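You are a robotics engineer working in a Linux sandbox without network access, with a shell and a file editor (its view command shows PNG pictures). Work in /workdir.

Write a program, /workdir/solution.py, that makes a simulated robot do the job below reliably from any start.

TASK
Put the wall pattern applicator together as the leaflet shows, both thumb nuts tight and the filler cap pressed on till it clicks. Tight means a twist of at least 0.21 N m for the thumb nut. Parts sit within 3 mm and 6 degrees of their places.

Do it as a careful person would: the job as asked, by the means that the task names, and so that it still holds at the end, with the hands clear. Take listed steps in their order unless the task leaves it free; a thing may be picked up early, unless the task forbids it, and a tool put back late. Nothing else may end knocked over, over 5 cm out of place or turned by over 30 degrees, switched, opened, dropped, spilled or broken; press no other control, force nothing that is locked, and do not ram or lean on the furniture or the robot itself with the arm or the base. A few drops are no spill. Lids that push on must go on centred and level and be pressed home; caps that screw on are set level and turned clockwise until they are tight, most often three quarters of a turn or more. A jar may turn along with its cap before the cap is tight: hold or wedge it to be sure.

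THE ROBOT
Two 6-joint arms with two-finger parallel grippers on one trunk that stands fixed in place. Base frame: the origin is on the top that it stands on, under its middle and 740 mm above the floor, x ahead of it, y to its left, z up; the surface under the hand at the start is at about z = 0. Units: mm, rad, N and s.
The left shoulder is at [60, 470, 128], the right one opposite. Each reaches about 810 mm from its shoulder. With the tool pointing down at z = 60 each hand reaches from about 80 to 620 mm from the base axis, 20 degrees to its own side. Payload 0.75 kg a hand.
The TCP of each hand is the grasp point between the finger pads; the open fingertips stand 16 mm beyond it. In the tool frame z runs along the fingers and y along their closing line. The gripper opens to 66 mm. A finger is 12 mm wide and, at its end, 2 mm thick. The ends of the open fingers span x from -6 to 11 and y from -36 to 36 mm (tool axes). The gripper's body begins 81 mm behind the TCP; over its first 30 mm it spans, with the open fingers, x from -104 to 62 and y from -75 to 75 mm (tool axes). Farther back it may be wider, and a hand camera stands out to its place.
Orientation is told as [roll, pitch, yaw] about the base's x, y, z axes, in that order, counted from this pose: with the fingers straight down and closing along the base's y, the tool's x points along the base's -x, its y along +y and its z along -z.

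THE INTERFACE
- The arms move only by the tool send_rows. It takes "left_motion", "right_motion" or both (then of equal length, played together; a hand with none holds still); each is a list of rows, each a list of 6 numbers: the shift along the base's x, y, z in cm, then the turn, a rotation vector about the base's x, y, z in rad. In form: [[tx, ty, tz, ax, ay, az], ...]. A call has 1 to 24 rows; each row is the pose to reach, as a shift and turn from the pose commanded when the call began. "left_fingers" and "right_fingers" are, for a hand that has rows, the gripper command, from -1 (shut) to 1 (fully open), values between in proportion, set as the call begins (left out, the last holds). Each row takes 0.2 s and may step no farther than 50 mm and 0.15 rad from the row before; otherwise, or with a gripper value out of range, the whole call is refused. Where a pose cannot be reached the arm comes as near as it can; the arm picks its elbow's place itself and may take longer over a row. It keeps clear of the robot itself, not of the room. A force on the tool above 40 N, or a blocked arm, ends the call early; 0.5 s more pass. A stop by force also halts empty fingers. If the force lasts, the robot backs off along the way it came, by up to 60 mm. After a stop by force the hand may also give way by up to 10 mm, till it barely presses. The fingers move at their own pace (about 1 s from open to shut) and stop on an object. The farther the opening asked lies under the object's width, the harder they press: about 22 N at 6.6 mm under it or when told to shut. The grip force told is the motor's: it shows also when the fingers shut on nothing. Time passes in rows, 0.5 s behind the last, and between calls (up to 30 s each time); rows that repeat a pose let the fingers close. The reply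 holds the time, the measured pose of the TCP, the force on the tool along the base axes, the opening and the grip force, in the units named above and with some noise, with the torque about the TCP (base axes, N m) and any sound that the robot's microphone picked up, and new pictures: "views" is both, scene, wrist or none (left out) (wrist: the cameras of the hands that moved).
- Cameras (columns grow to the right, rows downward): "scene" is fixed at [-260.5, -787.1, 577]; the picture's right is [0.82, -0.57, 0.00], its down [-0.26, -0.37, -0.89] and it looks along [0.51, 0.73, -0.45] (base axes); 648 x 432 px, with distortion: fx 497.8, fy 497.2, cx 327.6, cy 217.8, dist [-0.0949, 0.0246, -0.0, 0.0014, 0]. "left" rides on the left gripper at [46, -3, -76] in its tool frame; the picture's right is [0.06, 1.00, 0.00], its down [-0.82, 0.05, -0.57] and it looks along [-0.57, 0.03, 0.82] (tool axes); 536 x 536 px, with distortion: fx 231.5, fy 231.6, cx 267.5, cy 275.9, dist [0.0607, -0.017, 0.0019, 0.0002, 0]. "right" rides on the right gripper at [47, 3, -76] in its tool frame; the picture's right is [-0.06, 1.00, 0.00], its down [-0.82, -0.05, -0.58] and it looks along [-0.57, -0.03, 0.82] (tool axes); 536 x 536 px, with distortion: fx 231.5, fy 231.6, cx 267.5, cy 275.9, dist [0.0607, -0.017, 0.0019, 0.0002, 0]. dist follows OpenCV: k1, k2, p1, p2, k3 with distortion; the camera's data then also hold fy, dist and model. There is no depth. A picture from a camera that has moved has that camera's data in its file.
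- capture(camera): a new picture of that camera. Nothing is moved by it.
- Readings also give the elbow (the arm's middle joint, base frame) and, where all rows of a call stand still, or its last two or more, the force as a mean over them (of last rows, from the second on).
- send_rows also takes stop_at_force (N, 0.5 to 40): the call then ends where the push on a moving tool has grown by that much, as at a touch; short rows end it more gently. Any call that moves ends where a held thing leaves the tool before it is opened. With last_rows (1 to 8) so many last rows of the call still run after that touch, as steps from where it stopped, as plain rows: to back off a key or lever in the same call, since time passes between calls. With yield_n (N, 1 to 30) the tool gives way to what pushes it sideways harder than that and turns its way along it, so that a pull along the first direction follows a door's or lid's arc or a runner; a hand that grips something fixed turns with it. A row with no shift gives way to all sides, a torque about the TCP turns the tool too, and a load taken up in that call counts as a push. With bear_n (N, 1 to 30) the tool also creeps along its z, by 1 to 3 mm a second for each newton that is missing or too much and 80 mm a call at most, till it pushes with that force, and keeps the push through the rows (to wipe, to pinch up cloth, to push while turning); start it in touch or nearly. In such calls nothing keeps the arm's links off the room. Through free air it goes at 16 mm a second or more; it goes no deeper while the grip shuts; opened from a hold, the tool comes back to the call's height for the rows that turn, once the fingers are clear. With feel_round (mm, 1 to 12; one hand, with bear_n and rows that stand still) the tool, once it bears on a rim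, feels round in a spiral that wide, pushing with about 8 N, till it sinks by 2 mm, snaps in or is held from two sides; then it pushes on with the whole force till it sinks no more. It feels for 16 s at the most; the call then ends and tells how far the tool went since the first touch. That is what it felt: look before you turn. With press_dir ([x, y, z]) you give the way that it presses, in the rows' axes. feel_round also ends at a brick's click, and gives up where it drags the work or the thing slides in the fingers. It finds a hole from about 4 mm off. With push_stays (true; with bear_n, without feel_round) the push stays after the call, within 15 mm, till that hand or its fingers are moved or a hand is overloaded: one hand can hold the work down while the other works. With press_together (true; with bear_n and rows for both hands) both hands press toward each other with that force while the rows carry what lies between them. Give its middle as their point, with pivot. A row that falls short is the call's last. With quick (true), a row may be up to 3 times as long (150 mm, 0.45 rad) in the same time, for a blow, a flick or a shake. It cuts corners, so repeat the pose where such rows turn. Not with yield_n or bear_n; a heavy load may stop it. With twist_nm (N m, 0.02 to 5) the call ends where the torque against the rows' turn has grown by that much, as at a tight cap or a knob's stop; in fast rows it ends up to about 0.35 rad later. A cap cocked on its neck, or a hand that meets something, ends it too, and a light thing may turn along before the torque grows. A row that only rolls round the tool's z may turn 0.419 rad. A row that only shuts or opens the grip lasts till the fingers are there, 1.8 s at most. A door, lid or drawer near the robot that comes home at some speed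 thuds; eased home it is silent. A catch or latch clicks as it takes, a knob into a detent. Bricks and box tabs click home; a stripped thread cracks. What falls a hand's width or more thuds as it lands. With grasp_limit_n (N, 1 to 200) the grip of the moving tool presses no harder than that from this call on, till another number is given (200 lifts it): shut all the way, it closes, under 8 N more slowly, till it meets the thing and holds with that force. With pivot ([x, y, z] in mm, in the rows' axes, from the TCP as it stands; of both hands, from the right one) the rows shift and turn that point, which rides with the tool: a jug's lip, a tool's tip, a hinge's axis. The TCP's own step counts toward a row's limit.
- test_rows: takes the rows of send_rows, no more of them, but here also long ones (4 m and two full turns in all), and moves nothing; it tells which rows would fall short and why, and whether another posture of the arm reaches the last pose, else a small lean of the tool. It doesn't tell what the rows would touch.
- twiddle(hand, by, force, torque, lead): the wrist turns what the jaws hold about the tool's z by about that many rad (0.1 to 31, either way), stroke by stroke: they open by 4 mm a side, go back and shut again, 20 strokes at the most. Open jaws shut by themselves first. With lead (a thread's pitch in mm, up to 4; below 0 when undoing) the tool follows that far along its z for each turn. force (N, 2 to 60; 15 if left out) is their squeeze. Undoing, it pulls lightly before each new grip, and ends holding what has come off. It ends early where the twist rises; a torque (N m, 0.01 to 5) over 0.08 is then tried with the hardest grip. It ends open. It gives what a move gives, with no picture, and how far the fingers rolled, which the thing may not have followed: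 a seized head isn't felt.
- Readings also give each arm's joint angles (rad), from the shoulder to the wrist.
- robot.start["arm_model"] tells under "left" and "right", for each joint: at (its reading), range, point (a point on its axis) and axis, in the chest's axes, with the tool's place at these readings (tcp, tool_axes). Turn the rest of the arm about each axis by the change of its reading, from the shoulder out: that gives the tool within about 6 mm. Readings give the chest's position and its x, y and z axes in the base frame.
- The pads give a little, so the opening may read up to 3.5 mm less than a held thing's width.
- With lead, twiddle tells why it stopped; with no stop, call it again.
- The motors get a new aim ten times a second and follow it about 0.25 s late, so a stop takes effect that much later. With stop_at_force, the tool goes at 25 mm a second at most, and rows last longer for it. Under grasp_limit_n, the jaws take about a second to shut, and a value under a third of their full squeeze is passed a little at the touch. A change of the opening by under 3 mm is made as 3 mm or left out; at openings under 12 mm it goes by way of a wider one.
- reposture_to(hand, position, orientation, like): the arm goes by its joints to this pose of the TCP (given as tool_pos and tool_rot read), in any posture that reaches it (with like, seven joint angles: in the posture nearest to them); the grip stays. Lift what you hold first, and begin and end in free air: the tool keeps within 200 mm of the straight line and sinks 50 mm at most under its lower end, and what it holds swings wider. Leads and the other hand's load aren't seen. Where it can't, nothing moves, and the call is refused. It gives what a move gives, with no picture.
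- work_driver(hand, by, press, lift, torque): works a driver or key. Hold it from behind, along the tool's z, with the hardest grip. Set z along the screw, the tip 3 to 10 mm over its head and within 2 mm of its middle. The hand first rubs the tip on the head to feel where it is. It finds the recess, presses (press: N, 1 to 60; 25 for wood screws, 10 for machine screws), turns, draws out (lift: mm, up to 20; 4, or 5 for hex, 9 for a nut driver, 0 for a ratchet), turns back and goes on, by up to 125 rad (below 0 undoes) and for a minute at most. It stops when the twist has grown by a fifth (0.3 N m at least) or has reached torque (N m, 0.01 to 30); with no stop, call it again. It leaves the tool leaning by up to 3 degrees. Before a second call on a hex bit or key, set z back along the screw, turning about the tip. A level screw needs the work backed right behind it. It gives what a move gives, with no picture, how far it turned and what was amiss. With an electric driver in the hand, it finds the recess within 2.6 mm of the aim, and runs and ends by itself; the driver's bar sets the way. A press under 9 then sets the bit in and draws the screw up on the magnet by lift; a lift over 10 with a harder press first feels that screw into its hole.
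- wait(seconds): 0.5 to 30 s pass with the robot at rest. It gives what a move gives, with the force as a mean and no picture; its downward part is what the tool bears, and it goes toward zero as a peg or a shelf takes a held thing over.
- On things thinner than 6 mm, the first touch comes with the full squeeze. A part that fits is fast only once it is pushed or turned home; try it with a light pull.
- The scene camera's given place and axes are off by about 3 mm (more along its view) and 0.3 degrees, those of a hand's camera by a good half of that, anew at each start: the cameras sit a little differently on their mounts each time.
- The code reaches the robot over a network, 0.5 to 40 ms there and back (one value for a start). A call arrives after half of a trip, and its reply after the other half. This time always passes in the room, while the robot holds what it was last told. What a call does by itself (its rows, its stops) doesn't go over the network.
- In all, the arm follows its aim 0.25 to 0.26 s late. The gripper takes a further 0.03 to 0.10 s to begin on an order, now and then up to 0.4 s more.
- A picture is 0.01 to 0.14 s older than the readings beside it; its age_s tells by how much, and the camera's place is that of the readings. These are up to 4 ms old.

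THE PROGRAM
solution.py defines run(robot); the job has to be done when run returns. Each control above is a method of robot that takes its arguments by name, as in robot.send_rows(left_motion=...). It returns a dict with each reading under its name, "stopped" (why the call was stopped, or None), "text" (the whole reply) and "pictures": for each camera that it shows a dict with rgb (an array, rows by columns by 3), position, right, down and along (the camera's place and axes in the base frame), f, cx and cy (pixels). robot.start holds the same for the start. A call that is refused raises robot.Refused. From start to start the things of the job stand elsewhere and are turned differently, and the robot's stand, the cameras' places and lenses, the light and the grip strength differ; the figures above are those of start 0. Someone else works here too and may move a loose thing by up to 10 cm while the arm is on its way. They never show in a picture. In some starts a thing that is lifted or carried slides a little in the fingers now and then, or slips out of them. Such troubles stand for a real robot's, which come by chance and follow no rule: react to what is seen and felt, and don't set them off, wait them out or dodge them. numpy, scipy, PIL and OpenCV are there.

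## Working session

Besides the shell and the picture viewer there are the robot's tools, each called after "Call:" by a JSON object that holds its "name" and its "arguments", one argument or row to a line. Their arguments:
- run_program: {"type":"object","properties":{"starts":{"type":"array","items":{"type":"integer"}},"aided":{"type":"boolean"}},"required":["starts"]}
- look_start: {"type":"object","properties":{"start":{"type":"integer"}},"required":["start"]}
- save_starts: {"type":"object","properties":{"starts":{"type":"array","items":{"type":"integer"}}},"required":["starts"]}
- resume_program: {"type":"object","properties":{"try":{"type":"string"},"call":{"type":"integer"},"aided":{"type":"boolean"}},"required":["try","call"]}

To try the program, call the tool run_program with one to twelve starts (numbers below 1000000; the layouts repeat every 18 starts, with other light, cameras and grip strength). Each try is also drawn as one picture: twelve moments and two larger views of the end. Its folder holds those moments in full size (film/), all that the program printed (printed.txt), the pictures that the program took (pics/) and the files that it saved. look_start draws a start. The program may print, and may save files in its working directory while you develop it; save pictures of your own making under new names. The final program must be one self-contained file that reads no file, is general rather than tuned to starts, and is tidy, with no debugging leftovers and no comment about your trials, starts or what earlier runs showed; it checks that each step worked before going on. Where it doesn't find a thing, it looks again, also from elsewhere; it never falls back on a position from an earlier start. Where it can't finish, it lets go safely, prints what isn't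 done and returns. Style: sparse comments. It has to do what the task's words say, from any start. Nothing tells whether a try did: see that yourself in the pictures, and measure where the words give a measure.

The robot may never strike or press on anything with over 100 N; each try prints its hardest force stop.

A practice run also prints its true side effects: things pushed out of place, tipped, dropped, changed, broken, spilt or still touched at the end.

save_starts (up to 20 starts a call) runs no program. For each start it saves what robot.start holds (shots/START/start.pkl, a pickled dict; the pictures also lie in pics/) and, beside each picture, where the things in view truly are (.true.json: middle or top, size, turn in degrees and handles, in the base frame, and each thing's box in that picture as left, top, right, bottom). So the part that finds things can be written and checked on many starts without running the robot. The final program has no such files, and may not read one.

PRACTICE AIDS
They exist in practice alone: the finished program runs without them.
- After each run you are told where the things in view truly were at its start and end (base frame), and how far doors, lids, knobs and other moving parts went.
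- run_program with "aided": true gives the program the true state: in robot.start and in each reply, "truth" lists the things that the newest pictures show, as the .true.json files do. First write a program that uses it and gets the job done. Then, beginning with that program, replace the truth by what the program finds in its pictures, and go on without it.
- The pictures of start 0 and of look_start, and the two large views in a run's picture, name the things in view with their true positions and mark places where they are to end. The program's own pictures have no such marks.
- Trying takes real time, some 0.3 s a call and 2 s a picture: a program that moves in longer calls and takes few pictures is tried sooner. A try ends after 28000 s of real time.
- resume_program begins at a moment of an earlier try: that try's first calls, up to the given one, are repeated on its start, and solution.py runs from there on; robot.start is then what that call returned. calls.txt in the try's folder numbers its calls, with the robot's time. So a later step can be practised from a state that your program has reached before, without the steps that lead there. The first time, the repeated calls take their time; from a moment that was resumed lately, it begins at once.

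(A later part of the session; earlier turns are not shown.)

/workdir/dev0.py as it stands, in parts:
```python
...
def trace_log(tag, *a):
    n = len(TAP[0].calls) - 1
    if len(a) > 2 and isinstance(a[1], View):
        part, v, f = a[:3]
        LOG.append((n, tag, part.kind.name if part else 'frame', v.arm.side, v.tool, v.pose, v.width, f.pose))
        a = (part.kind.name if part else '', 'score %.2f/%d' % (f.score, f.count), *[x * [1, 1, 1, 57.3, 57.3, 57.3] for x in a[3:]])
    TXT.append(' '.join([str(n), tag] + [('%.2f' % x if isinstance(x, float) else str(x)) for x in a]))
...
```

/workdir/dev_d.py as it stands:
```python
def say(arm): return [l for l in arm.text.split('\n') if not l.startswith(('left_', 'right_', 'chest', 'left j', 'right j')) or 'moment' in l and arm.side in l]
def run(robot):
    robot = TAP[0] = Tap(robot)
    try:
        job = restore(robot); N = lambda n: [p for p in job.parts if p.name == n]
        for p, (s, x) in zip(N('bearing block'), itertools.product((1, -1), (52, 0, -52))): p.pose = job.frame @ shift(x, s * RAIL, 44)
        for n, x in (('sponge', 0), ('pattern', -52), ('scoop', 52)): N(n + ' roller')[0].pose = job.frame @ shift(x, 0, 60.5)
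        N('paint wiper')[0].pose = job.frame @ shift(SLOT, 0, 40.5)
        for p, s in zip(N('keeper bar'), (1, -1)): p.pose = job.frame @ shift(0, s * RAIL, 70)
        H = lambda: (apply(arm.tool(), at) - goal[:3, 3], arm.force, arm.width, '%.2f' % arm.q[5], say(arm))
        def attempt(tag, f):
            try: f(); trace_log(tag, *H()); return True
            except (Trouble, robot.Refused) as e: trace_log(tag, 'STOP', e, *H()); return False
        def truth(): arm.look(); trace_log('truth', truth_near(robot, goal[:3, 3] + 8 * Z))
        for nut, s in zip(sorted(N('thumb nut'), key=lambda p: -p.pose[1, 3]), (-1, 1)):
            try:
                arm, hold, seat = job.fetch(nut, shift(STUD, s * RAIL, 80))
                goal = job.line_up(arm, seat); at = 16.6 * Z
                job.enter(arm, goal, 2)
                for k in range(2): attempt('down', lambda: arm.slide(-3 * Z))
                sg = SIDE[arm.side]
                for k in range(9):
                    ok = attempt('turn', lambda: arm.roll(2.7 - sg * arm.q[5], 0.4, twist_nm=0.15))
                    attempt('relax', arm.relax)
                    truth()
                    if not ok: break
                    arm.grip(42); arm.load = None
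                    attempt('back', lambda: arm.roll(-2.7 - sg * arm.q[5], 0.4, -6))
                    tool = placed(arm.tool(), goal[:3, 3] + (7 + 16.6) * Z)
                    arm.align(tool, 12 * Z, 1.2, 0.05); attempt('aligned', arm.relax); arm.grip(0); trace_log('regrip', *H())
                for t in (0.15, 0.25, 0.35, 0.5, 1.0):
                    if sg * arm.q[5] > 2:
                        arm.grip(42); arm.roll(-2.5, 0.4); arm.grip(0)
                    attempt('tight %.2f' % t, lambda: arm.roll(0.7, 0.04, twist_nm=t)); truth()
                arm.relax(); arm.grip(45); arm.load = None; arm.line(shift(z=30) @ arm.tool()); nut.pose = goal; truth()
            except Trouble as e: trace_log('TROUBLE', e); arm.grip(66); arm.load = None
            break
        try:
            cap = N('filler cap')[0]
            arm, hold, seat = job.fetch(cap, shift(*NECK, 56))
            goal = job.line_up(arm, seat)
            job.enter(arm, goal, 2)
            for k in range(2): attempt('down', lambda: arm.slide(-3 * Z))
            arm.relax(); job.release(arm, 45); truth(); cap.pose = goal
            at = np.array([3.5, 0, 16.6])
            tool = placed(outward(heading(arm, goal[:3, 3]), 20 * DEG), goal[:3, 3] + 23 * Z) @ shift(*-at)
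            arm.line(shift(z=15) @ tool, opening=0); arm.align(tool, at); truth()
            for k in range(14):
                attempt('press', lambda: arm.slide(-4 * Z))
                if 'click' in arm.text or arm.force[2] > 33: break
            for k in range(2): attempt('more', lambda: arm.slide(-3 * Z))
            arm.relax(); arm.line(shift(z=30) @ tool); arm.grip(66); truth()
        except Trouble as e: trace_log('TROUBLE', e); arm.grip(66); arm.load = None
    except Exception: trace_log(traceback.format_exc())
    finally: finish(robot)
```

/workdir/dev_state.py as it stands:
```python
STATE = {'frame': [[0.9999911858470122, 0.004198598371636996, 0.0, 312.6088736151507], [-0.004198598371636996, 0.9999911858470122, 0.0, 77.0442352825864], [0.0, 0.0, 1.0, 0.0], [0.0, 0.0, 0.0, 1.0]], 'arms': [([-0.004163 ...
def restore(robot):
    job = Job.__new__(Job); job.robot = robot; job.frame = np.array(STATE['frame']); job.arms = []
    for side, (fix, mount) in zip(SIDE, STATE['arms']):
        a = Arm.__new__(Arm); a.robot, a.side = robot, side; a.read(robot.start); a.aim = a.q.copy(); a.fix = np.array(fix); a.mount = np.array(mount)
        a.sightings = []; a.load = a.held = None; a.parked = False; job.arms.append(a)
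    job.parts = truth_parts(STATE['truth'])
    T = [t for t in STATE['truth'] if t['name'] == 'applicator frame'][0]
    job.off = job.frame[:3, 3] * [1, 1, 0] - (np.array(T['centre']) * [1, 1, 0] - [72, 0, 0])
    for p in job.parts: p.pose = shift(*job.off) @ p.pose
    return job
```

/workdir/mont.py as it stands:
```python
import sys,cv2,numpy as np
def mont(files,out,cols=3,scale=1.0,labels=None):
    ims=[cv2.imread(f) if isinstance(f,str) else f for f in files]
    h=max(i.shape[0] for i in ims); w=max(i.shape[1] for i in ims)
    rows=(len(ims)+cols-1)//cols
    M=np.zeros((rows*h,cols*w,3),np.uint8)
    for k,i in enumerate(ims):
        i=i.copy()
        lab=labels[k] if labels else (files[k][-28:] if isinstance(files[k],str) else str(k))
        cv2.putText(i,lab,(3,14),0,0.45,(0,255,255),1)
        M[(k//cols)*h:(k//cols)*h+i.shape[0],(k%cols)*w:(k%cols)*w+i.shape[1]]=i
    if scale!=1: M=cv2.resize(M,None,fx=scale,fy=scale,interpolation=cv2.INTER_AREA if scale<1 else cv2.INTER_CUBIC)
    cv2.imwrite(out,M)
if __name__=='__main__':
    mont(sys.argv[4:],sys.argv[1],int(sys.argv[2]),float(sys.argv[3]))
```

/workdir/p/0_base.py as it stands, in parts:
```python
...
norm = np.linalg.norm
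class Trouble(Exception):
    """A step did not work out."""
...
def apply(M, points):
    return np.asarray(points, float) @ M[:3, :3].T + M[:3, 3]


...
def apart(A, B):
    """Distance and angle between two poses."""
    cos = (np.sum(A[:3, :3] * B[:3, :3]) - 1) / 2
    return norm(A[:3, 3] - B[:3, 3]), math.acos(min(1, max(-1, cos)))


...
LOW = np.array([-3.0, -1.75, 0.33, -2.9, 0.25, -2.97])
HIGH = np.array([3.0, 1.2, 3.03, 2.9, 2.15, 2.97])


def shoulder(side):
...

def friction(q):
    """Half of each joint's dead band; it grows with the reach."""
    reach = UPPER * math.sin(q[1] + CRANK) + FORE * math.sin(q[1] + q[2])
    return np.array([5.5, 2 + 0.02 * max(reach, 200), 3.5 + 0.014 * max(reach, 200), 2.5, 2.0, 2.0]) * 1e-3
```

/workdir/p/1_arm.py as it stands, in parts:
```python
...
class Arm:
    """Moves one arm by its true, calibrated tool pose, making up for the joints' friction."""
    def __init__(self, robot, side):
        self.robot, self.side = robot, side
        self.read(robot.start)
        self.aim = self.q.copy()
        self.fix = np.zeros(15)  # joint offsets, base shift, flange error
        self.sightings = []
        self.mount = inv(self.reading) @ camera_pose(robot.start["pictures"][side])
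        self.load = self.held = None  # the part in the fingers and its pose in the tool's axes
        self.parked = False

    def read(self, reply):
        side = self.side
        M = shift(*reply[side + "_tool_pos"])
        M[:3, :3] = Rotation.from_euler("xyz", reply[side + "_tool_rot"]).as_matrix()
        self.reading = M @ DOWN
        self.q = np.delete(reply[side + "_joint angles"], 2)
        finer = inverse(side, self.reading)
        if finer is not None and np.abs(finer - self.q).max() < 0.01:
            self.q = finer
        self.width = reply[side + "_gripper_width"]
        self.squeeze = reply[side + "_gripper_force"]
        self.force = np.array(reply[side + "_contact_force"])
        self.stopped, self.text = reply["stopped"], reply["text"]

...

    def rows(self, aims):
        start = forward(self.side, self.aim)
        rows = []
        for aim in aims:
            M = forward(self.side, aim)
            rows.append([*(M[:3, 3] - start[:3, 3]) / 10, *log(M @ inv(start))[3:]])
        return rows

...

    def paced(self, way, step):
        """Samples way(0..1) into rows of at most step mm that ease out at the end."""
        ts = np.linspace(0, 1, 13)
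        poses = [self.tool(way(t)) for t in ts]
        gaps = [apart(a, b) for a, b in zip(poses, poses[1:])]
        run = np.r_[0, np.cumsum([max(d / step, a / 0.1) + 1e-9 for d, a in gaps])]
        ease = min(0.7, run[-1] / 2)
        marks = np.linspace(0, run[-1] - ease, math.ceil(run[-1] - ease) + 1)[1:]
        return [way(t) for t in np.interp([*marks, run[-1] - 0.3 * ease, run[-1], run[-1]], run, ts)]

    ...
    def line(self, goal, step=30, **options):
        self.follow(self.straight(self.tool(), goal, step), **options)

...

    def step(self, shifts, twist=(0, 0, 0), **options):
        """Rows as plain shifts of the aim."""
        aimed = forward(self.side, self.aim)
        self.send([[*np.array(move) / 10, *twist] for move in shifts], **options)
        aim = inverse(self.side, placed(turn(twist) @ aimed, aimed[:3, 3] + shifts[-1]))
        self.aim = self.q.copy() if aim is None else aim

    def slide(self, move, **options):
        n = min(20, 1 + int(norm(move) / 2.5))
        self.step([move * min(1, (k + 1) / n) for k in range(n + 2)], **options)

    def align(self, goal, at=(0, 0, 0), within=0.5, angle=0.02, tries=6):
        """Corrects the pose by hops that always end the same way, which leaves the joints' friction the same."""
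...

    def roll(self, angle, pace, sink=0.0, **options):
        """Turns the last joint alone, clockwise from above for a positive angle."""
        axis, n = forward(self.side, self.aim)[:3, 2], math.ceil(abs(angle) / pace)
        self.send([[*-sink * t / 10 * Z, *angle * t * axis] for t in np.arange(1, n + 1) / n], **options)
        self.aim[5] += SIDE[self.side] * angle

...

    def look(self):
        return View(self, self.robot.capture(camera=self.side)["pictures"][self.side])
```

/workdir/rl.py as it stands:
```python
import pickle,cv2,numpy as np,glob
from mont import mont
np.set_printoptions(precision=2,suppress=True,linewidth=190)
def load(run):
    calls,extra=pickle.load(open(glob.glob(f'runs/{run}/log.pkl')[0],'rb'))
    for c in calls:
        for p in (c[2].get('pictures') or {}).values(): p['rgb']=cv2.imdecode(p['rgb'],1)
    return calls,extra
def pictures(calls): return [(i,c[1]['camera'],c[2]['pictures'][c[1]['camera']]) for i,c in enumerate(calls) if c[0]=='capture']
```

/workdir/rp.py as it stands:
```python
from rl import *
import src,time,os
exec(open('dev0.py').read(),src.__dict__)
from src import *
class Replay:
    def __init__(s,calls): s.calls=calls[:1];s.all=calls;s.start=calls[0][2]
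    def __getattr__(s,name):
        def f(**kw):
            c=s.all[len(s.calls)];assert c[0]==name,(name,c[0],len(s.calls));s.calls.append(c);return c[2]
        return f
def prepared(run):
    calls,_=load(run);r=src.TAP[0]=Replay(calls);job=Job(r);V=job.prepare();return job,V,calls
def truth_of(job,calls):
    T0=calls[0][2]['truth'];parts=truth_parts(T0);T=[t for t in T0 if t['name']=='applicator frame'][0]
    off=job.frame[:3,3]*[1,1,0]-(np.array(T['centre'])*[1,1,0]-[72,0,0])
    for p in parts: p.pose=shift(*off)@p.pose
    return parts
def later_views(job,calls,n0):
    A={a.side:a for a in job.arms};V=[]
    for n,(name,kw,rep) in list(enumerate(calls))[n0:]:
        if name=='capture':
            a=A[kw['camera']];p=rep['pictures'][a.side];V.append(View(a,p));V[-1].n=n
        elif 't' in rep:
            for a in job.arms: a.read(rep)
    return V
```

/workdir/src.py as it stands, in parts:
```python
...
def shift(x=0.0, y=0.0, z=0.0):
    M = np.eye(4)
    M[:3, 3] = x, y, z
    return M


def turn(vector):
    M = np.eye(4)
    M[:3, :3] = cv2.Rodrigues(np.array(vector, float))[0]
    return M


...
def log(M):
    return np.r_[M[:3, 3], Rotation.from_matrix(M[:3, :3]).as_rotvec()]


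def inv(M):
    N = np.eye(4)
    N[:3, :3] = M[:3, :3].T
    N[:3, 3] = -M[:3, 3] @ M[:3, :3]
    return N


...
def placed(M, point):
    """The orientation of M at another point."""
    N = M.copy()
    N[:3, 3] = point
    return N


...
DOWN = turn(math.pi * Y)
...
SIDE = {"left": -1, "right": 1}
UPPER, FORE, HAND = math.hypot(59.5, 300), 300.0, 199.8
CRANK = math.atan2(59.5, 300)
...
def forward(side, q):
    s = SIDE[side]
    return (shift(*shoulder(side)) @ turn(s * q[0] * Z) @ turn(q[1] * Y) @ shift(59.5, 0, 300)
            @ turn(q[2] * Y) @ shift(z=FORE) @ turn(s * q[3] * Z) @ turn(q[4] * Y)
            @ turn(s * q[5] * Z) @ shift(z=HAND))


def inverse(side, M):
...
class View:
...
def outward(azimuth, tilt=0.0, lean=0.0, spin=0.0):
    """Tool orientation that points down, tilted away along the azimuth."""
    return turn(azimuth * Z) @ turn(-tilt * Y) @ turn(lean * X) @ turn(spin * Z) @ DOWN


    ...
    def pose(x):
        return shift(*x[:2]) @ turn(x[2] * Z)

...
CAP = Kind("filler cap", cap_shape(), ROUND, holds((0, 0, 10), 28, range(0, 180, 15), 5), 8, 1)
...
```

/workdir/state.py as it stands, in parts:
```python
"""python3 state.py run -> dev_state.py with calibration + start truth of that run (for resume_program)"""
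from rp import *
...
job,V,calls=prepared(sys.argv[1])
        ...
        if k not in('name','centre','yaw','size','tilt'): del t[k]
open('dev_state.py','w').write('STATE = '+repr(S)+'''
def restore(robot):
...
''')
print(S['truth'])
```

```bash
cd /workdir
cat > z.py <<'E'
from rl import *
from src import *
def track(run,side,n0=0,n1=999,show=True):
    c,_=load(run)
    def rd(r):
        M=shift(*r[side+'_tool_pos']);M[:3,:3]=Rotation.from_euler('xyz',r[side+'_tool_rot']).as_matrix();return M@DOWN
    C=rd(c[0][2]);out=[]
    for n,(name,kw,r) in enumerate(c):
        if name=='send_rows' and side+'_motion' in kw:
            row=np.array(kw[side+'_motion'][-1]);C=placed(turn(row[3:])@C,C[:3,3]+10*row[:3]);M=rd(r)
            if r['stopped']: C=M
            d=C[:3,3]-M[:3,3];a=log(C@inv(M))[3:]
            if n0<=n<=n1: print(n,len(kw[side+'_motion']),'row',(10*row[:3]).round(1),row[3:].round(2),'cmd-meas',d.round(1),(a*1000).round(0),'F',r[side+'_contact_force'],r['stopped'] or '')
track('019_start0','right',0,50)
print();track('015_start0','right',400,467)
E
python3 z.py
```

```text
2 24 row [-112.3  564.8 -179.3] [-0.02 -0.02  1.91] cmd-meas [3.7 4.2 5.1] [ 9. -7. 10.] F [-0.5, -3.8, 0.0] 
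3 6 row [-23.6   3.7 -38.1] [-0.02  0.    0.05] cmd-meas [1.1 1.8 1.1] [-3. -2.  8.] F [0.7, -0.5, 0.8] 
5 5 row [  6.   58.4 -30. ] [ 0.03 -0.   -0.  ] cmd-meas [-0.   5.3  7. ] [10. -6.  8.] F [-0.9, -5.6, 0.2] 
7 4 row [ -2.5  -5.1 -20.8] [-0.03  0.   -0.12] cmd-meas [0.6 2.8 2.4] [-3. -0.  3.] F [0.4, 1.4, 1.4] 
8 10 row [ 1.3  2.8 -0.2] [ 0.  0. -0.] cmd-meas [6.2 1.3 1.9] [-3. -0. -2.] F [-0.5, 0.2, 0.2] 
9 10 row [ 5.5 -1.6 -3.4] [ 0.  0. -0.] cmd-meas [6.  1.9 2.8] [-1.  1. -0.] F [0.1, 1.5, 0.2] 
10 8 row [ -0.   -0.  -14.2] [0. 0. 0.] cmd-meas [5.8 2.1 2.1] [-3.  2. -0.] F [0.9, 0.5, 2.2] 
11 1 row [0. 0. 0.] [0. 0. 0.] cmd-meas [5.9 2.2 2.4] [-3. -0. -2.] F [0.0, -0.4, 3.3] 
12 16 row [154.2 -88.  104.3] [ 0.    0.01 -0.38] cmd-meas [ 5.4 -0.8  4.4] [ 1.  0. -5.] F [0.2, 1.3, 0.7] 
14 4 row [ 0.4 -4.9  6.3] [ 0.02 -0.02  0.01] cmd-meas [ 6.3 -1.2 14.8] [ 25. -17.  -3.] F [1.5, 4.6, -0.6] 
15 10 row [ 0.   0.1 -2.9] [ 0. -0. -0.] cmd-meas [ 5.5 -0.9 10.6] [10. -8. -5.] F [0.0, 2.6, -0.2] 
16 10 row [-0.9 -0.  -7.2] [-0.  0. -0.] cmd-meas [ 5.5  0.3 11.3] [10. -8. -3.] F [1.1, 4.0, 0.7] 
17 10 row [0.1 0.9 0.5] [-0.  0. -0.] cmd-meas [ 5.2 -0.1  9.2] [ 6. -5. -3.] F [0.9, 1.9, -0.4] 
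18 5 row [-0.  -0.  -6.4] [0. 0. 0.] cmd-meas [5.5 0.2 7.2] [ 5. -3. -3.] F [1.8, 2.7, 1.0] 
19 4 row [-0. -0. -3.] [0. 0. 0.] cmd-meas [5.2 0.1 6.3] [ 2. -1. -3.] F [0.3, 1.4, -0.8] 
20 4 row [-0. -0. -3.] [0. 0. 0.] cmd-meas [5.5 0.2 5.3] [ 0. -4. -3.] F [1.2, 2.5, 3.0] 
21 7 row [-0. -0. -0.] [-0.08  0.12 -2.62] cmd-meas [ 5.1 -2.8  5.8] [ 18.   3. -11.] F [1.8, 3.5, -4.1] 
22 1 row [-0.7  4.9  6.3] [-0.04 -0.    0.01] cmd-meas [ 4.5  1.8 12.4] [ 36. -14.   2.] F [-2.1, -2.0, -7.4] 
24 1 row [0. 0. 0.] [0. 0. 0.] cmd-meas [ 4.6  2.7 11.1] [ 46. -16.   3.] F [-0.7, -1.9, -0.5] 
25 14 row [0. 0. 6.] [ 0.14 -0.01  5.42] cmd-meas [3.  2.9 5.1] [ 33. -26.  19.] F [-1.5, -4.9, 0.2] 
26 10 row [ -1.5  -0.8 -13.4] [0. 0. 0.] cmd-meas [ 5.8 -1.1  1.6] [ 26. -21.   2.] F [-0.4, 1.0, 0.8] 
27 10 row [ 2.8 -4.  -6.5] [-0.  0. -0.] cmd-meas [ 6.2 -0.9  5.1] [ 33. -24.  -0.] F [0.9, 2.1, 0.6] 
28 2 row [-1.8  3.  13. ] [-0.05  0.04  0.  ] cmd-meas [6.3 2.2 5.2] [ 37. -18.  -2.] F [-2.2, -4.4, -0.5] 
29 1 row [0. 0. 0.] [0. 0. 0.] cmd-meas [5.3 1.8 4.9] [ 34. -19.  -1.] F [-2.2, -1.3, 2.6] 
30 14 row [-0. -0. -0.] [-0.38 -0.27 -5.4 ] cmd-meas [3.5 1.1 6.5] [ 33.  -1. -20.] F [0.5, -1.0, 0.0] 
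31 1 row [ 0.9  1.  11.6] [-0.06  0.    0.02] cmd-meas [ 4.1  0.4 15.9] [ 39. -15.   5.] F [-2.5, -1.2, -7.8] 
33 1 row [0. 0. 0.] [0. 0. 0.] cmd-meas [ 3.5  0.6 10.8] [ 44. -12.  -1.] F [1.7, 3.4, 1.0] 
34 14 row [0. 0. 6.] [0.38 0.6  5.35] cmd-meas [3.1 2.7 5.3] [ 31. -23.  17.] F [-1.5, -2.8, -0.4] 
35 10 row [ -1.7  -0.7 -24.8] [0. 0. 0.] cmd-meas [ 6.2 -0.7  6.5] [ 31. -23.   3.] F [1.4, 2.1, 0.6] 
36 10 row [ 3.  -3.1 -1.8] [ 0. -0. -0.] cmd-meas [ 6.3 -1.   8.7] [ 35. -26.   1.] F [1.5, 2.6, 0.5] 
37 2 row [-2.   3.1 15.4] [-0.05  0.05 -0.  ] cmd-meas [6.1 0.6 4.7] [ 33. -20.  -6.] F [-2.3, -5.5, 0.1] 
38 1 row [0. 0. 0.] [0. 0. 0.] cmd-meas [ 5.1 -0.9  5.1] [ 27. -20.  -5.] F [0.1, 0.7, 0.8] 
39 14 row [-0. -0. -0.] [-0.62 -0.88 -5.3 ] cmd-meas [4.1 0.4 5.6] [36. -8. -7.] F [0.4, 2.0, 0.3] 
40 2 row [ 0.3  1.7 18.5] [-0.06  0.01  0.01] cmd-meas [1.  3.  6.4] [ 40. -12.  10.] F [-2.7, -5.8, -1.2] 
42 1 row [0. 0. 0.] [0. 0. 0.] cmd-meas [0.1 2.  4.6] [40. -9. 11.] F [-1.9, -4.5, -1.0] 
43 14 row [0. 0. 6.] [0.65 1.21 5.23] cmd-meas [ 1.  -0.7  6.8] [ 29. -16.  17.] F [-1.5, -4.9, -1.6] 
44 10 row [ -2.6  -6.5 -37.6] [0. 0. 0.] cmd-meas [ 5.5 -0.1 13. ] [ 43. -27.   1.] F [1.2, 3.5, -0.1] 
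45 10 row [3.9 1.9 3. ] [ 0. -0. -0.] cmd-meas [ 6.5 -0.9  9.9] [ 38. -24.  -2.] F [1.0, 3.4, 0.6] 
46 10 row [ 0.7 -0.7 -2.1] [ 0. -0. -0.] cmd-meas [ 6.4 -1.  10.4] [ 40. -25.  -3.] F [1.7, 3.9, 1.4] 
47 2 row [-2.1  3.1 19.7] [-0.06  0.05  0.  ] cmd-meas [ 1.1 -8.9 13. ] [-18.   6.   0.] F [-4.3, -6.5, -4.5] 
48 1 row [0. 0. 0.] [0. 0. 0.] cmd-meas [  1.6 -11.4  13.1] [-27.   8.  -3.] F [0.5, 1.6, -0.7] 
49 14 row [-0. -0. -0.] [-0.89 -1.51 -5.11] cmd-meas [ -2.6 -12.7  11.2] [-40.  27.  -9.] F [-3.5, -8.6, -5.0] 
50 3 row [ 7.  14.8 18.9] [ 0.01 -0.03  0.01] cmd-meas [ 3.6  0.4 30.2] [-35.   3.   8.] F [-3.7, -7.1, -5.2] 

400 1 row [0. 0. 0.] [0. 0. 0.] cmd-meas [ 0.   1.8 13.7] [ 14. -27.  -3.] F [2.6, 4.2, -0.3] 
401 5 row [-0.6 -0.1 17.2] [-0.01  0.01  0.  ] cmd-meas [0.5 3.1 7.3] [  4. -18.  -4.] F [-3.4, -5.0, -1.5] 
403 16 row [-167.  -241.8  -24.9] [-0.62 -0.06  0.26] cmd-meas [-1.6  2.1 -4.6] [ -4. -21.   2.] F [0.8, -0.1, 1.0] 
405 6 row [ 67.4  17.2 -52.1] [ 0.01 -0.03 -0.02] cmd-meas [5.2 2.8 0.2] [  2. -28.  -2.] F [-2.3, -0.7, -0.2] 
407 5 row [ -8.7  -4.9 -22.9] [-0.03  0.01  0.01] cmd-meas [-1.8  2.1 -4.1] [ -7. -18.   6.] F [0.7, 0.5, 1.2] 
408 10 row [ 0.2  2.4 -1.9] [ 0. -0. -0.] cmd-meas [ 2.6 -0.1 -3.5] [ -5. -19.   1.] F [1.4, 0.7, 0.8] 
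409 10 row [ 4.3 -2.2 -2.4] [ 0. -0. -0.] cmd-meas [ 2.5 -0.6 -3.4] [ -7. -19.   1.] F [0.0, 0.3, 1.5] 
410 7 row [ -0.   -0.  -11.2] [0. 0. 0.] cmd-meas [ 2.2 -0.8 -3.8] [ -7. -18.  -2.] F [-0.7, 1.2, 0.7] 
411 1 row [0. 0. 0.] [0. 0. 0.] cmd-meas [ 2.3 -0.5 -3.5] [ -7. -18.  -2.] F [-1.1, 2.0, 6.0] 
412 24 row [-174.9   58.8  119.2] [-0.05  0.08 -1.83] cmd-meas [-4.2  1.4  4.2] [16. 15.  1.] F [0.8, 3.2, -1.3] 
413 6 row [  1.3  -0.7 -95.6] [-0.02 -0.   -0.01] cmd-meas [-2.3  1.7 -4. ] [ 3. 14.  3.] F [0.1, -0.2, 0.8] 
415 4 row [  3.3   0.1 -12.6] [ 0.05  0.02 -0.01] cmd-meas [ 1.7  1.  -3.2] [ 5. 12. -7.] F [-0.7, 0.3, 0.3] 
416 4 row [-0.  -0.  -2.5] [0. 0. 0.] cmd-meas [ 1.9  1.8 -3.5] [ 4. 14. -7.] F [-0.1, -0.1, 1.5] 
417 4 row [-0.  -0.  -2.5] [0. 0. 0.] cmd-meas [ 1.7  1.2 -3.5] [ 4. 14. -7.] F [-0.2, 0.3, 1.2] 
418 4 row [-0.  -0.  -2.5] [0. 0. 0.] cmd-meas [ 1.7  1.  -3.7] [ 3. 13. -7.] F [-0.2, 0.5, 2.2] 
419 4 row [-0.  -0.  -2.5] [0. 0. 0.] cmd-meas [ 1.7  1.  -5.7] [ 1. 12. -7.] F [-1.7, -2.0, 6.7] 
420 1 row [0. 0. 0.] [0. 0. 0.] cmd-meas [ 1.5  4.1 -4.9] [ 15.   9. -10.] F [-1.1, -6.7, 13.5] 
421 5 row [ 1.9  5.8 36. ] [ 0.03 -0.01  0.  ] cmd-meas [2.1 5.6 8.1] [28.  5. -1.] F [0.3, 1.1, -2.6] 
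422 24 row [ 129.3 -469.   252.9] [-0.07 -0.23 -0.4 ] cmd-meas [-2.6 -1.5 -3.4] [-9. 11. -5.] F [1.5, 0.2, 1.3] 
423 3 row [0. 0. 0.] [0. 0. 0.] cmd-meas [-2.5 -1.5 -3.3] [-9. 11. -5.] F [1.4, -0.3, 1.8] 
447 18 row [ 202.8  209.5 -212.5] [-0.01  0.04  0.06] cmd-meas [ 0.2  2.7 -3.6] [-2. 11.  5.] F [0.3, -0.9, 1.0] 
449 5 row [-14.1 -57.8 -30.9] [ 0.02 -0.04 -0.02] cmd-meas [ 2.8 -2.4  3.5] [  3. -11.  -3.] F [2.4, 0.7, 0.7] 
451 5 row [ -4.8  -4.6 -29.6] [-0.01  0.02  0.  ] cmd-meas [ 1.2 -2.5 -4.6] [-4. 11. -3.] F [0.1, 1.1, 1.7] 
452 10 row [ 0.   0.9 -2.7] [-0.  0. -0.] cmd-meas [ 1.3 -2.4 -4.1] [-3. 10. -0.] F [-0.2, 0.7, 1.2] 
453 8 row [ -0.   -0.  -13.7] [0. 0. 0.] cmd-meas [ 1.3 -2.1 -4.5] [-1. 10.  1.] F [-0.5, 0.6, 1.3] 
454 1 row [0. 0. 0.] [0. 0. 0.] cmd-meas [ 1.3 -2.1 -4.3] [-1. 10.  1.] F [1.1, 1.3, 4.7] 
455 21 row [-125.7  382.6  103. ] [-0.    0.03  0.38] cmd-meas [-1.8  1.6 -0.9] [2. 7. 7.] F [0.1, -0.1, 0.1] 
457 4 row [-3.9  2.7 12.5] [ 0.04 -0.   -0.  ] cmd-meas [-2.5  2.3 13.5] [26. -4.  8.] F [2.5, 4.9, -0.8] 
458 10 row [ 0.1 -0.   0.5] [ 0. -0.  0.] cmd-meas [ 2.  -0.9  9.4] [19. -2. -3.] F [1.4, 3.2, -0.7] 
459 10 row [ 4.4 -3.3 -7. ] [-0.01 -0.   -0.01] cmd-meas [ 2.9 -0.8  7.2] [16. -0. -1.] F [1.2, 2.9, -0.5] 
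460 10 row [ 0.7  0.1 -1.6] [-0.  0.  0.] cmd-meas [ 2.8 -0.9  6.1] [14.  2. -3.] F [1.0, 2.1, 0.0] 
461 6 row [-0.  -0.  -9.3] [0. 0. 0.] cmd-meas [ 2.7 -0.6  3.9] [13.  3. -1.] F [0.6, 2.3, 0.3] 
462 9 row [ -0.   -0.  -16.2] [0. 0. 0.] cmd-meas [ 2.7 -0.3  0.3] [ 6.  7. -1.] F [-0.9, 1.3, 0.8] 
463 1 row [0. 0. 0.] [0. 0. 0.] cmd-meas [ 2.6 -0.3  0.5] [ 4.  9. -3.] F [0.4, 0.8, 0.1] 
464 5 row [ 1.6  3.  41.8] [ 0.03 -0.02  0.  ] cmd-meas [ 3.7  1.  16.6] [ 34. -11.  -2.] F [0.0, 0.3, -1.0] 
466 24 row [ -60.4 -535.   170.8] [-0.05 -0.03 -0.42] cmd-meas [-3.3 -0.4 -3.1] [-8.  2. -2.] F [1.5, -0.5, 0.9] 
467 2 row [0. 0. 0.] [0. 0. 0.] cmd-meas [-3.2 -0.4 -3. ] [-8.  2. -2.] F [2.0, -0.5, 1.2] 
```

```bash
cd /workdir; cat > sag.py <<'E'
from rl import *
from src import *
import pickle,os
def rd(r,side):
    M=shift(*r[side+'_tool_pos']);M[:3,:3]=Rotation.from_euler('xyz',r[side+'_tool_rot']).as_matrix();return M@DOWN
D=[]
for run in ['015_start0','015_start2','015_start10','014_start9','011_start3']:
    c,_=pickle.load(open(f'runs/{run}/log.pkl','rb'))
    for side in SIDE:
        M0=rd(c[0][2],side);print(run,side,c[0][2][side+'_tool_pos'],c[0][2][side+'_tool_rot'])
        C=placed(DOWN,M0[:3,3]);S=[];qp=inverse(side,M0)
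        for n,(name,kw,r) in enumerate(c):
            if name=='send_rows' and side+'_motion' in kw:
                if r['stopped'] or 'out of reach' in r['text']: break
                R=np.array(kw[side+'_motion']);P=[C]+[placed(turn(row[3:])@C,C[:3,3]+10*row[:3]) for row in R];C=P[-1];M=rd(r,side);q=inverse(side,M)
                Q=[inverse(side,p) for p in P]
                if q is None or any(x is None for x in Q): continue
                Q=np.array(Q);d=np.zeros(6)
                for j in range(6):
                    # direction of the last long enough monotonic stretch
                    for k in range(len(Q)-2,-1,-1):
                        e=Q[-1,j]-Q[k,j]
                        if abs(e)>0.045 and np.all(np.sign(e)*(Q[-1,j]-Q[k:,j])>-0.002): d[j]=np.sign(e);break
                if len(R)>=3 and np.any(d) and q[2]>0.6 and q[4]>0.4: S.append((C,q,d,r[side+'_gripper_width']))
        D.append((run,side,M0,S))
def arms(q):
    a=UPPER*math.sin(q[1]+CRANK);b=FORE*math.sin(q[1]+q[2]);M=forward('right',np.r_[0,q[1:]]);h=HAND*M[0,2]
    return a,b,h
def res(x,ret=False):
    out=[];info=[]
    for i,(run,side,M0,S) in enumerate(D):
        o=x[20+3*i:23+3*i]
        for C,q,d,w in S:
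            qc=inverse(side,shift(*o)@C)
            if qc is None: qc=q
            a,b,h=arms(q);r=a+b
            sag=np.array([0,x[0]*a+x[1]*b+x[2]*h,x[3]*b+x[4]*h,0,x[5]*HAND*math.sin(q[1]+q[2]+q[4]*math.cos(q[3])),0])/1e5
            band=np.array([x[6],x[7]+x[8]*r/100,x[9]+x[10]*b/100+x[14]*r/100,x[11],x[12],x[13]])/1e3
            e=(qc-q-sag-band*d)*1e3
            out.append(e*(d!=0));info.append((i,r,b,*d,*e))
    return np.array(info) if ret else np.r_[np.concatenate(out),x[15:20]]
x=least_squares(res,np.zeros(20+3*len(D)),loss='soft_l1',f_scale=2,max_nfev=8).x
print(x[:15]);print(x[20:].reshape(-1,3))
I=res(x,True)
for j in range(6):
    m=I[:,3+j]!=0;print(j,m.sum(),'rms',I[m,9+j].std().round(2),[I[m&(I[:,0]==i)&(I[:,3+j]>0),9+j].mean().round(1) for i in range(len(D))],[I[m&(I[:,0]==i)&(I[:,3+j]<0),9+j].mean().round(1) for i in range(len(D))])
E
time python3 sag.py 2>&1 | sed 's/np.float64//g'
```

```text
015_start0 left [347.6, 57.8, 226.5] [0.019, 0.014, -0.007]
015_start0 right [355.8, -293.7, 259.1] [-0.009, 0.017, 0.0]
015_start2 left [287.3, 1.0, 226.6] [0.021, 0.011, -0.007]
015_start2 right [313.0, -278.5, 331.3] [-0.012, 0.012, 0.004]
015_start10 left [350.1, 41.0, 226.4] [0.019, 0.014, -0.007]
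015_start10 right [407.2, -330.0, 229.1] [-0.009, 0.016, 0.005]
014_start9 left [287.8, -0.5, 228.2] [0.017, 0.009, -0.007]
014_start9 right [336.3, -412.9, 268.6] [-0.006, 0.018, 0.002]
011_start3 left [346.5, 64.1, 226.8] [0.019, 0.014, -0.005]
011_start3 right [272.2, -227.0, 311.9] [-0.014, 0.012, 0.002]
[-6.41 -2.92 -1.14 -3.59 -1.74 -3.27  4.82  0.57  2.56  0.83  2.61  3.07  1.75  4.33  0.14]
[[ 0.49  1.07 11.16]
 [ 0.7  -0.14  6.4 ]
 [ 0.53  2.02 11.94]
 [-1.31 -0.91  5.42]
 [-0.08  1.58 11.69]
 [ 0.49 -0.62  6.32]
 [-0.3   3.84 13.63]
 [ 0.71  0.1   4.75]
 [-0.74  1.78 12.03]
 [-0.56 -0.16  5.36]]
0 352 rms 3.13 [(-3.1), (0.9), (-1.7), (-2.0), (-1.5), (-0.8), (-2.2), (-3.0), (-0.7), (0.6)] [(0.1), (-2.3), (-0.6), (0.2), (-1.5), (-2.8), (-2.8), (0.7), (-2.6), (-0.3)]
1 420 rms 3.39 [(0.5), (0.0), (0.6), (-0.4), (0.4), (0.8), (-1.1), (-0.3), (-3.7), (0.5)] [(0.4), (0.1), (1.2), (-0.7), (0.5), (-0.5), (0.2), (-0.8), (-1.1), (-0.6)]
2 505 rms 5.05 [(-0.1), (-0.7), (-0.1), (-0.7), (-0.1), (0.5), (-3.2), (-0.3), (0.1), (0.6)] [(-0.6), (0.6), (-1.0), (2.1), (-0.7), (0.5), (-2.7), (0.8), (-0.8), (-2.4)]
3 115 rms 4.35 [(-1.9), (0.7), (-0.5), (0.0), (-1.5), (1.0), (-3.2), (1.4), (0.4), (2.9)] [(-0.0), (0.3), (-2.1), (0.4), (-1.7), (-0.3), (7.8), (0.8), (2.4), (1.3)]
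4 667 rms 4.32 [(0.1), (-0.5), (1.1), (-0.2), (0.8), (1.6), (10.6), (0.8), (2.4), (0.1)] [(0.2), (-0.5), (-0.6), (1.0), (-0.4), (-0.4), (6.3), (-1.1), (4.0), (-2.2)]
5 277 rms 4.84 [(6.0), (1.1), (7.1), (4.2), (8.5), (3.5), (6.1), (3.5), (3.3), (1.7)] [(7.2), (2.0), (6.8), (2.4), (4.7), (1.9), (2.5), (-0.3), (5.1), (0.6)]
real	0m26.481s
user	0m27.150s
sys	0m0.155s
```

```bash
cd /workdir; cat > z.py <<'E'
from rl import *
from src import *
import pickle
def rd(r,side):
    M=shift(*r[side+'_tool_pos']);M[:3,:3]=Rotation.from_euler('xyz',r[side+'_tool_rot']).as_matrix();return M@DOWN
def sag(q):
    a,b,h=UPPER*math.sin(q[1]+CRANK),FORE*math.sin(q[1]+q[2]),HAND*forward('right',np.r_[0,q[1:]])[0,2]
    return -1e-5*np.array([0,6.4*a+2.9*b+1.1*h,3.6*b+1.7*h,0,3.3*h,0])
def jac(side,q):
    M=forward(side,q);return np.array([np.r_[(forward(side,q+1e-5*e)-M)[:3,3]/1000,log(forward(side,q+1e-5*e)@inv(M))[3:]]/1e-5 for e in np.eye(6)]).T
A=[];B=[]
for run in ['015_start0','015_start2']:
  c,_=pickle.load(open(f'runs/{run}/log.pkl','rb'))
  for side in SIDE:
    M0=rd(c[0][2],side);q=inverse(side,M0);C=placed(DOWN,forward(side,q+sag(q))[:3,3]);print(C[:3,3]-M0[:3,3])
    for n,(name,kw,r) in enumerate(c):
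        if name=='send_rows' and side+'_motion' in kw:
            if r['stopped']: break
            row=np.array(kw[side+'_motion'][-1]);C=placed(turn(row[3:])@C,C[:3,3]+10*row[:3]);q=inverse(side,rd(r,side));qc=inverse(side,C)
            if q is None or qc is None or q[2]<.7: continue
            A.append(qc-q-sag(q));B.append(jac(side,q).T@np.r_[r[side+'_contact_force'],r[side+'_moment']])
A=np.array(A);B=np.array(B)
for j in range(6): print(j,np.polyfit(B[:,j],A[:,j]*1e3,1),np.corrcoef(A[:,j],B[:,j])[0,1].round(2),(A[:,j]*1e3).std().round(1))
c,_=pickle.load(open('runs/019_start0/log.pkl','rb'));side='right'
r0,r1=c[109][2],c[122][2];q0,q1=[inverse(side,rd(r,side)) for r in (r0,r1)]
d=sum(np.array(c[n][1]['right_motion'][-1][:3])*10 for n in range(110,123));print(d)
qa=q0+sag(q0);qb=inverse(side,shift(*d)@forward(side,qa))
t=[jac(side,q).T@np.r_[r[side+'_contact_force'],r[side+'_moment']] for q,r in((q0,r0),(q1,r1))]
print((qb-qa-(q1-q0))*1e3,t[1]-t[0],(qb-qa-(q1-q0))*1e3/(t[1]-t[0]))
E
python3 z.py
```

```text
[-0.72  1.04 14.15]
[0.15 0.09 7.23]
[-0.86  1.78 15.13]
[-0.97 -0.74  6.19]
0 [-7.37  0.03] -0.36 5.4
1 [-4.53  1.36] -0.4 9.7
2 [-6.97 -0.58] -0.61 8.0
3 [-1.75 -0.61] -0.06 3.4
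4 [0.77 4.42] 0.06 5.3
5 [-93.96   5.2 ] -0.49 6.4
[  0.   0. -50.]
[  0.78  54.73  40.14  -0.23 -14.64  -1.68] [ -0.05 -14.84  -6.51   0.14   0.34  -0.02] [-15.68  -3.69  -6.17  -1.65 -42.72  94.53]
```

```bash
cd /workdir; python3 - <<'E'
s=open('p/0_base.py').read()
i=s.index('def friction')
s=s[:i]+'''def levers(q):
    """How far the upper arm, the forearm and the hand each reach out."""
    pitch = q[1] + q[2]
    return np.array([UPPER * math.sin(q[1] + CRANK), FORE * math.sin(pitch),
                     HAND * (math.sin(pitch) * math.cos(q[4]) + math.cos(pitch) * math.cos(q[3]) * math.sin(q[4]))])


def sag(q):
    """How far each joint's aim has to lead it to bear the arm's weight."""
    upper, fore, hand = levers(q)
    return -1e-5 * np.array([0, 6.4 * upper + 2.9 * fore + 1.1 * hand, 3.6 * fore + 1.7 * hand, 0, 3.3 * hand, 0])


def friction(q):
    """Half of each joint's dead band; it grows with the load on the joint."""
    upper, fore, _ = levers(q)
    return 1e-3 * np.array([5.2, 1.5 + 0.023 * max(upper + fore, 150), 1.3 + 0.026 * max(fore, 120), 2.5, 2.0, 3.0])
'''
s=s.replace("HIGH = np.array([3.0, 1.2, 3.03, 2.9, 2.15, 2.97])\n","HIGH = np.array([3.0, 1.2, 3.03, 2.9, 2.15, 2.97])\nSTIFFNESS = np.array([43, 265, 190, 78, 37, 10.4])  # N m per rad\n")
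open('p/0_base.py','w').write(s)

s=open('p/1_arm.py').read()
s=s.replace("""        self.aim = self.q.copy()
        self.fix""","""        self.command = placed(DOWN, forward(side, self.q + sag(self.q))[:3, 3])
        self.trim = np.zeros(6)  # the lead that sag and friction leave unexplained
        self.fix""")
s=s.replace("""        self.stopped, self.text""","""        self.twist = -np.dot(reply[side + "_moment"], self.reading[:3, 2])
        self.stopped, self.text""")
i=s.index('    def rows(');j=s.index('    def paced')
s=s[:i]+'''    def rest(self, q):
        """The joints' aims that hold them at q with no push."""
        return q + sag(q) + self.trim

    def aim(self):
        aim = inverse(self.side, self.command)
        return self.rest(self.q) if aim is None else aim

    def send(self, poses, opening=None, **options):
        start, self.command = self.command, poses[-1]
        options[self.side + "_motion"] = [[float(v) for v in (*(M - start)[:3, 3] / 10, *log(M @ inv(start))[3:])]
                                          for M in poses]
        if opening is not None:
            options[self.side + "_fingers"] = float(np.clip(opening / 33 - 1, -1, 1))
        try:
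            self.read(self.robot.send_rows(**options))
        except self.robot.Refused as refusal:
            self.command = start
            raise Trouble(str(refusal)) from None
        if self.stopped or "out of reach" in self.text:
            self.command = self.reading if self.stopped else forward(self.side, self.rest(self.q))
            raise Trouble(self.stopped or "the arm fell short")

    def play(self, aims, **options):
        """Sends the joints' aims as rows, with more rows between those that lie too far apart."""
        last, poses = self.aim(), []
        for aim in aims:
            distance, angle = apart(poses[-1] if poses else self.command, forward(self.side, aim))
            n = 1 + int(max(distance / 46, angle / 0.138))
            poses += [forward(self.side, last + (aim - last) * (k + 1) / n) for k in range(n)]
            last = aim
        for k in range(0, len(poses), 24):
            self.send(poses[k:k + 24], **options)

    def relax(self, **options):
        self.play([self.rest(self.q)], **options)

    def follow(self, path, **options):
        """Runs through joint vectors, one a row, each joint's aim leading it by its friction."""
        start = mark = self.q
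        way, aims = np.zeros(6), []
        lead = np.clip(self.aim() - self.rest(start), -friction(start), friction(start))
        for q in path:
            moving = np.abs(q - mark) > 2e-4
            way = np.where(moving, np.sign(q - mark), way)
            mark = np.where(moving, q, mark)
            lead = np.where(moving, way * friction(q), lead)
            aims.append(self.rest(q) + lead)
        self.play(aims, **options)
        slid = (way * (self.q - start) > 3e-4) | (np.abs(np.array(path) - start).max(0) > 0.02)
        self.trim = (self.trim + slid * (path[-1] - self.q)).clip(-0.03, 0.03)

'''+s[j:]
i=s.index('    def step(');j=s.index('    def slide')
s=s[:i]+'''    def step(self, shifts, twist=(0, 0, 0), **options):
        """Rows as plain shifts of the commanded pose."""
        turned = placed(turn(twist) @ self.command, self.command[:3, 3])
        self.send([shift(*move) @ turned for move in shifts], **options)

'''+s[j:]
i=s.index('    def roll(');j=s.index('    def look')
s=s[:i]+'''    def roll(self, angle, pace, **options):
        """Turns about the tool's axis, clockwise as seen from the wrist for a positive angle."""
        n = max(1, math.ceil(abs(angle) / pace))
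        self.send([self.command @ turn(angle * (k + 1) / n * Z) for k in range(n)], **options)

    def bear(self, q, at, force):
        """Aims the joints so that the tool's point, held up at q, pushes with that force."""
        point = apply(self.tool(q), at)
        torque = np.array([(apply(self.tool(q + 1e-4 * e), at) - point) @ force * 10 for e in np.eye(6)])
        self.play(np.linspace(self.aim(), self.rest(q) + torque / STIFFNESS, 4)[1:])

    def grip(self, opening, **options):
        self.send([self.command], opening, **options)

'''+s[j:]
open('p/1_arm.py','w').write(s)

s=open('state.py').read()
s=s.replace("a.aim = a.q.copy(); ","a.trim = np.zeros(6); a.command = np.array(STATE['command'][side]); ")
s=s.replace("open('dev_state.py'","""S['command']={}
for side in SIDE:
    a=Arm(Replay(calls),side);C=a.command
    for name,kw,r in calls[1:int(sys.argv[2])+1]:
        if name=='send_rows' and side+'_motion' in kw:
            row=np.array(kw[side+'_motion'][-1]);C=placed(turn(row[3:])@C,C[:3,3]+10*row[:3]);a.read(r)
            if r['stopped']: C=a.reading
    S['command'][side]=C.tolist()
open('dev_state.py'""")
s=s.replace("print(S['truth'])","")
open('state.py','w').write(s)

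s=open('rp.py').read()
i=s.index('class Replay');j=s.index('def prepared')
s=s[:i]+'''class Replay:
    """replays a log; motion calls are matched loosely: jump to the reading before the next capture"""
    Refused=KeyError
    def __init__(s,calls): s.calls=calls[:1];s.all=calls;s.start=calls[0][2];s.n=0
    def nextcap(s): return next(n for n in range(s.n+1,len(s.all)) if s.all[n][0]=='capture')
    def send_rows(s,**kw):
        side='left' if 'left_motion' in kw else 'right';n=s.nextcap()
        return [c for c in s.all[:n] if c[0]!='capture'][-1][2]
    def capture(s,**kw):
        s.n=s.nextcap();s.calls=s.all[:s.n+1];assert s.all[s.n][1]==kw;return s.all[s.n][2]
'''+s[j:]
open('rp.py','w').write(s)

s=open('dev_d.py').read()
s=s.replace("arm.force, arm.width, '%.2f' % arm.q[5], say(arm))","arm.force, arm.width, 'q5 %.2f twist %.2f' % (arm.q[5], arm.twist), (arm.trim * 1e3).round(0), log(arm.tool() @ inv(DOWN))[3:5], say(arm))").replace(" or 'moment' in l and arm.side in l","")
i=s.index("                    arm.grip(42); arm.load = None");j=s.index("                for t in (0.15")
s=s[:i]+'''                    arm.grip(42); arm.load = None
                    attempt('back', lambda: arm.roll(-2.7 - sg * arm.q[5], 0.4))
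                    tool = placed(outward(0), goal[:3, 3] + (7 + 16.6) * Z); tool = tool @ turn(log(inv(tool) @ arm.tool())[5] * Z)
                    miss = apply(arm.tool(), at) - apply(tool, at)
                    if norm(miss * [1, 1, 0.6]) > 2: attempt('aligned', lambda: arm.align(tool, 12 * Z, 1.2, 0.03))
                    attempt('relax', arm.relax); arm.grip(0); trace_log('regrip', *H())
'''+s[j:]
i=s.index("            for k in range(14):");j=s.index("            arm.relax(); arm.line(shift(z=30) @ tool)")
s=s[:i]+'''            arm.slide(-7 * Z); q = arm.q.copy(); trace_log('touch', *H())
            for f in range(8, 37, 4):
                attempt('press %d' % f, lambda: arm.bear(q, at, -f * Z))
                if 'heard' in arm.text: break
'''+s[j:]
open('dev_d.py','w').write(s)
E
python3 build.py; python3 state.py 015_start0 467 && python3 build.py dev0.py dev_state.py dev_d.py
```

```text
(no output)
```

Call:
{"name": "resume_program", "arguments": {
  "try": "015_start0",
  "call": 467,
  "aided": true
}}

```text
start 0: the program ran to its end; ended at 1140 s after 158 calls; force stops 0; side effects: none; picture: runs/020_start0/film.png
truly, at the start (base frame, mm): bearing block middle [219.0, -264.0, 13.0], turned 48.0 degrees; bearing block middle [549.0, -219.0, 13.0], turned -92.0 degrees; bearing block middle [115.0, -191.0, 13.0], turned -117.0 degrees; bearing block middle [62.0, -175.0, 13.0], turned -22.0 degrees; bearing block middle [322.0, -322.0, 13.0], turned -143.0 degrees; bearing block middle [384.0, -97.0, 13.0], turned -116.0 degrees; pattern roller middle [351.0, 375.0, 40.0], turned -90.0 degrees; sponge roller middle [441.0, 375.0, 40.0], turned -90.0 degrees; scoop roller middle [261.0, 375.0, 40.0], turned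 -90.0 degrees; keeper bar middle [436.0, -403.0, 5.0], turned 70.0 degrees; keeper bar middle [299.0, -157.0, 5.0], turned -165.0 degrees; paint wiper middle [461.0, -210.0, 28.0], turned -90.0 degrees; thumb nut middle [610.0, -180.0, 8.0], turned 58.0 degrees; thumb nut middle [135.0, 62.0, 8.0], turned 88.0 degrees; filler cap middle [584.0, -39.0, 8.0], turned -50.0 degrees; applicator frame middle [387.0, 80.0, 48.0], turned -90.0 degrees
truly, at the end (base frame, mm): bearing block middle [315.0, -26.0, 57.0], turned -90.0 degrees; bearing block middle [367.0, -26.0, 57.0], turned -90.0 degrees; bearing block middle [315.0, 188.0, 57.0], turned 90.0 degrees; bearing block middle [264.0, -27.0, 57.0], turned -90.0 degrees; bearing block middle [368.0, 188.0, 57.0], turned 90.0 degrees; pattern roller middle [264.0, 82.0, 61.0], turned -90.0 degrees; sponge roller middle [315.0, 82.0, 61.0], turned -90.0 degrees; scoop roller middle [368.0, 81.0, 61.0], turned -90.0 degrees; keeper bar middle [316.0, -26.0, 75.0], turned 90.0 degrees; keeper bar middle [316.0, 188.0, 75.0], turned 91.0 degrees; paint wiper middle [403.0, 82.0, 63.0], turned -90.0 degrees; thumb nut middle [610.0, -180.0, 8.0], turned 58.0 degrees; thumb nut middle [290.0, -26.0, 88.0], turned 18.0 degrees; filler cap middle [435.0, 30.0, 66.0], turned -77.0 degrees; applicator frame middle [388.0, 81.0, 48.0], turned -90.0 degrees; applicator leaflet middle [624.0, 320.0, 133.0], turned -90.0 degrees
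```

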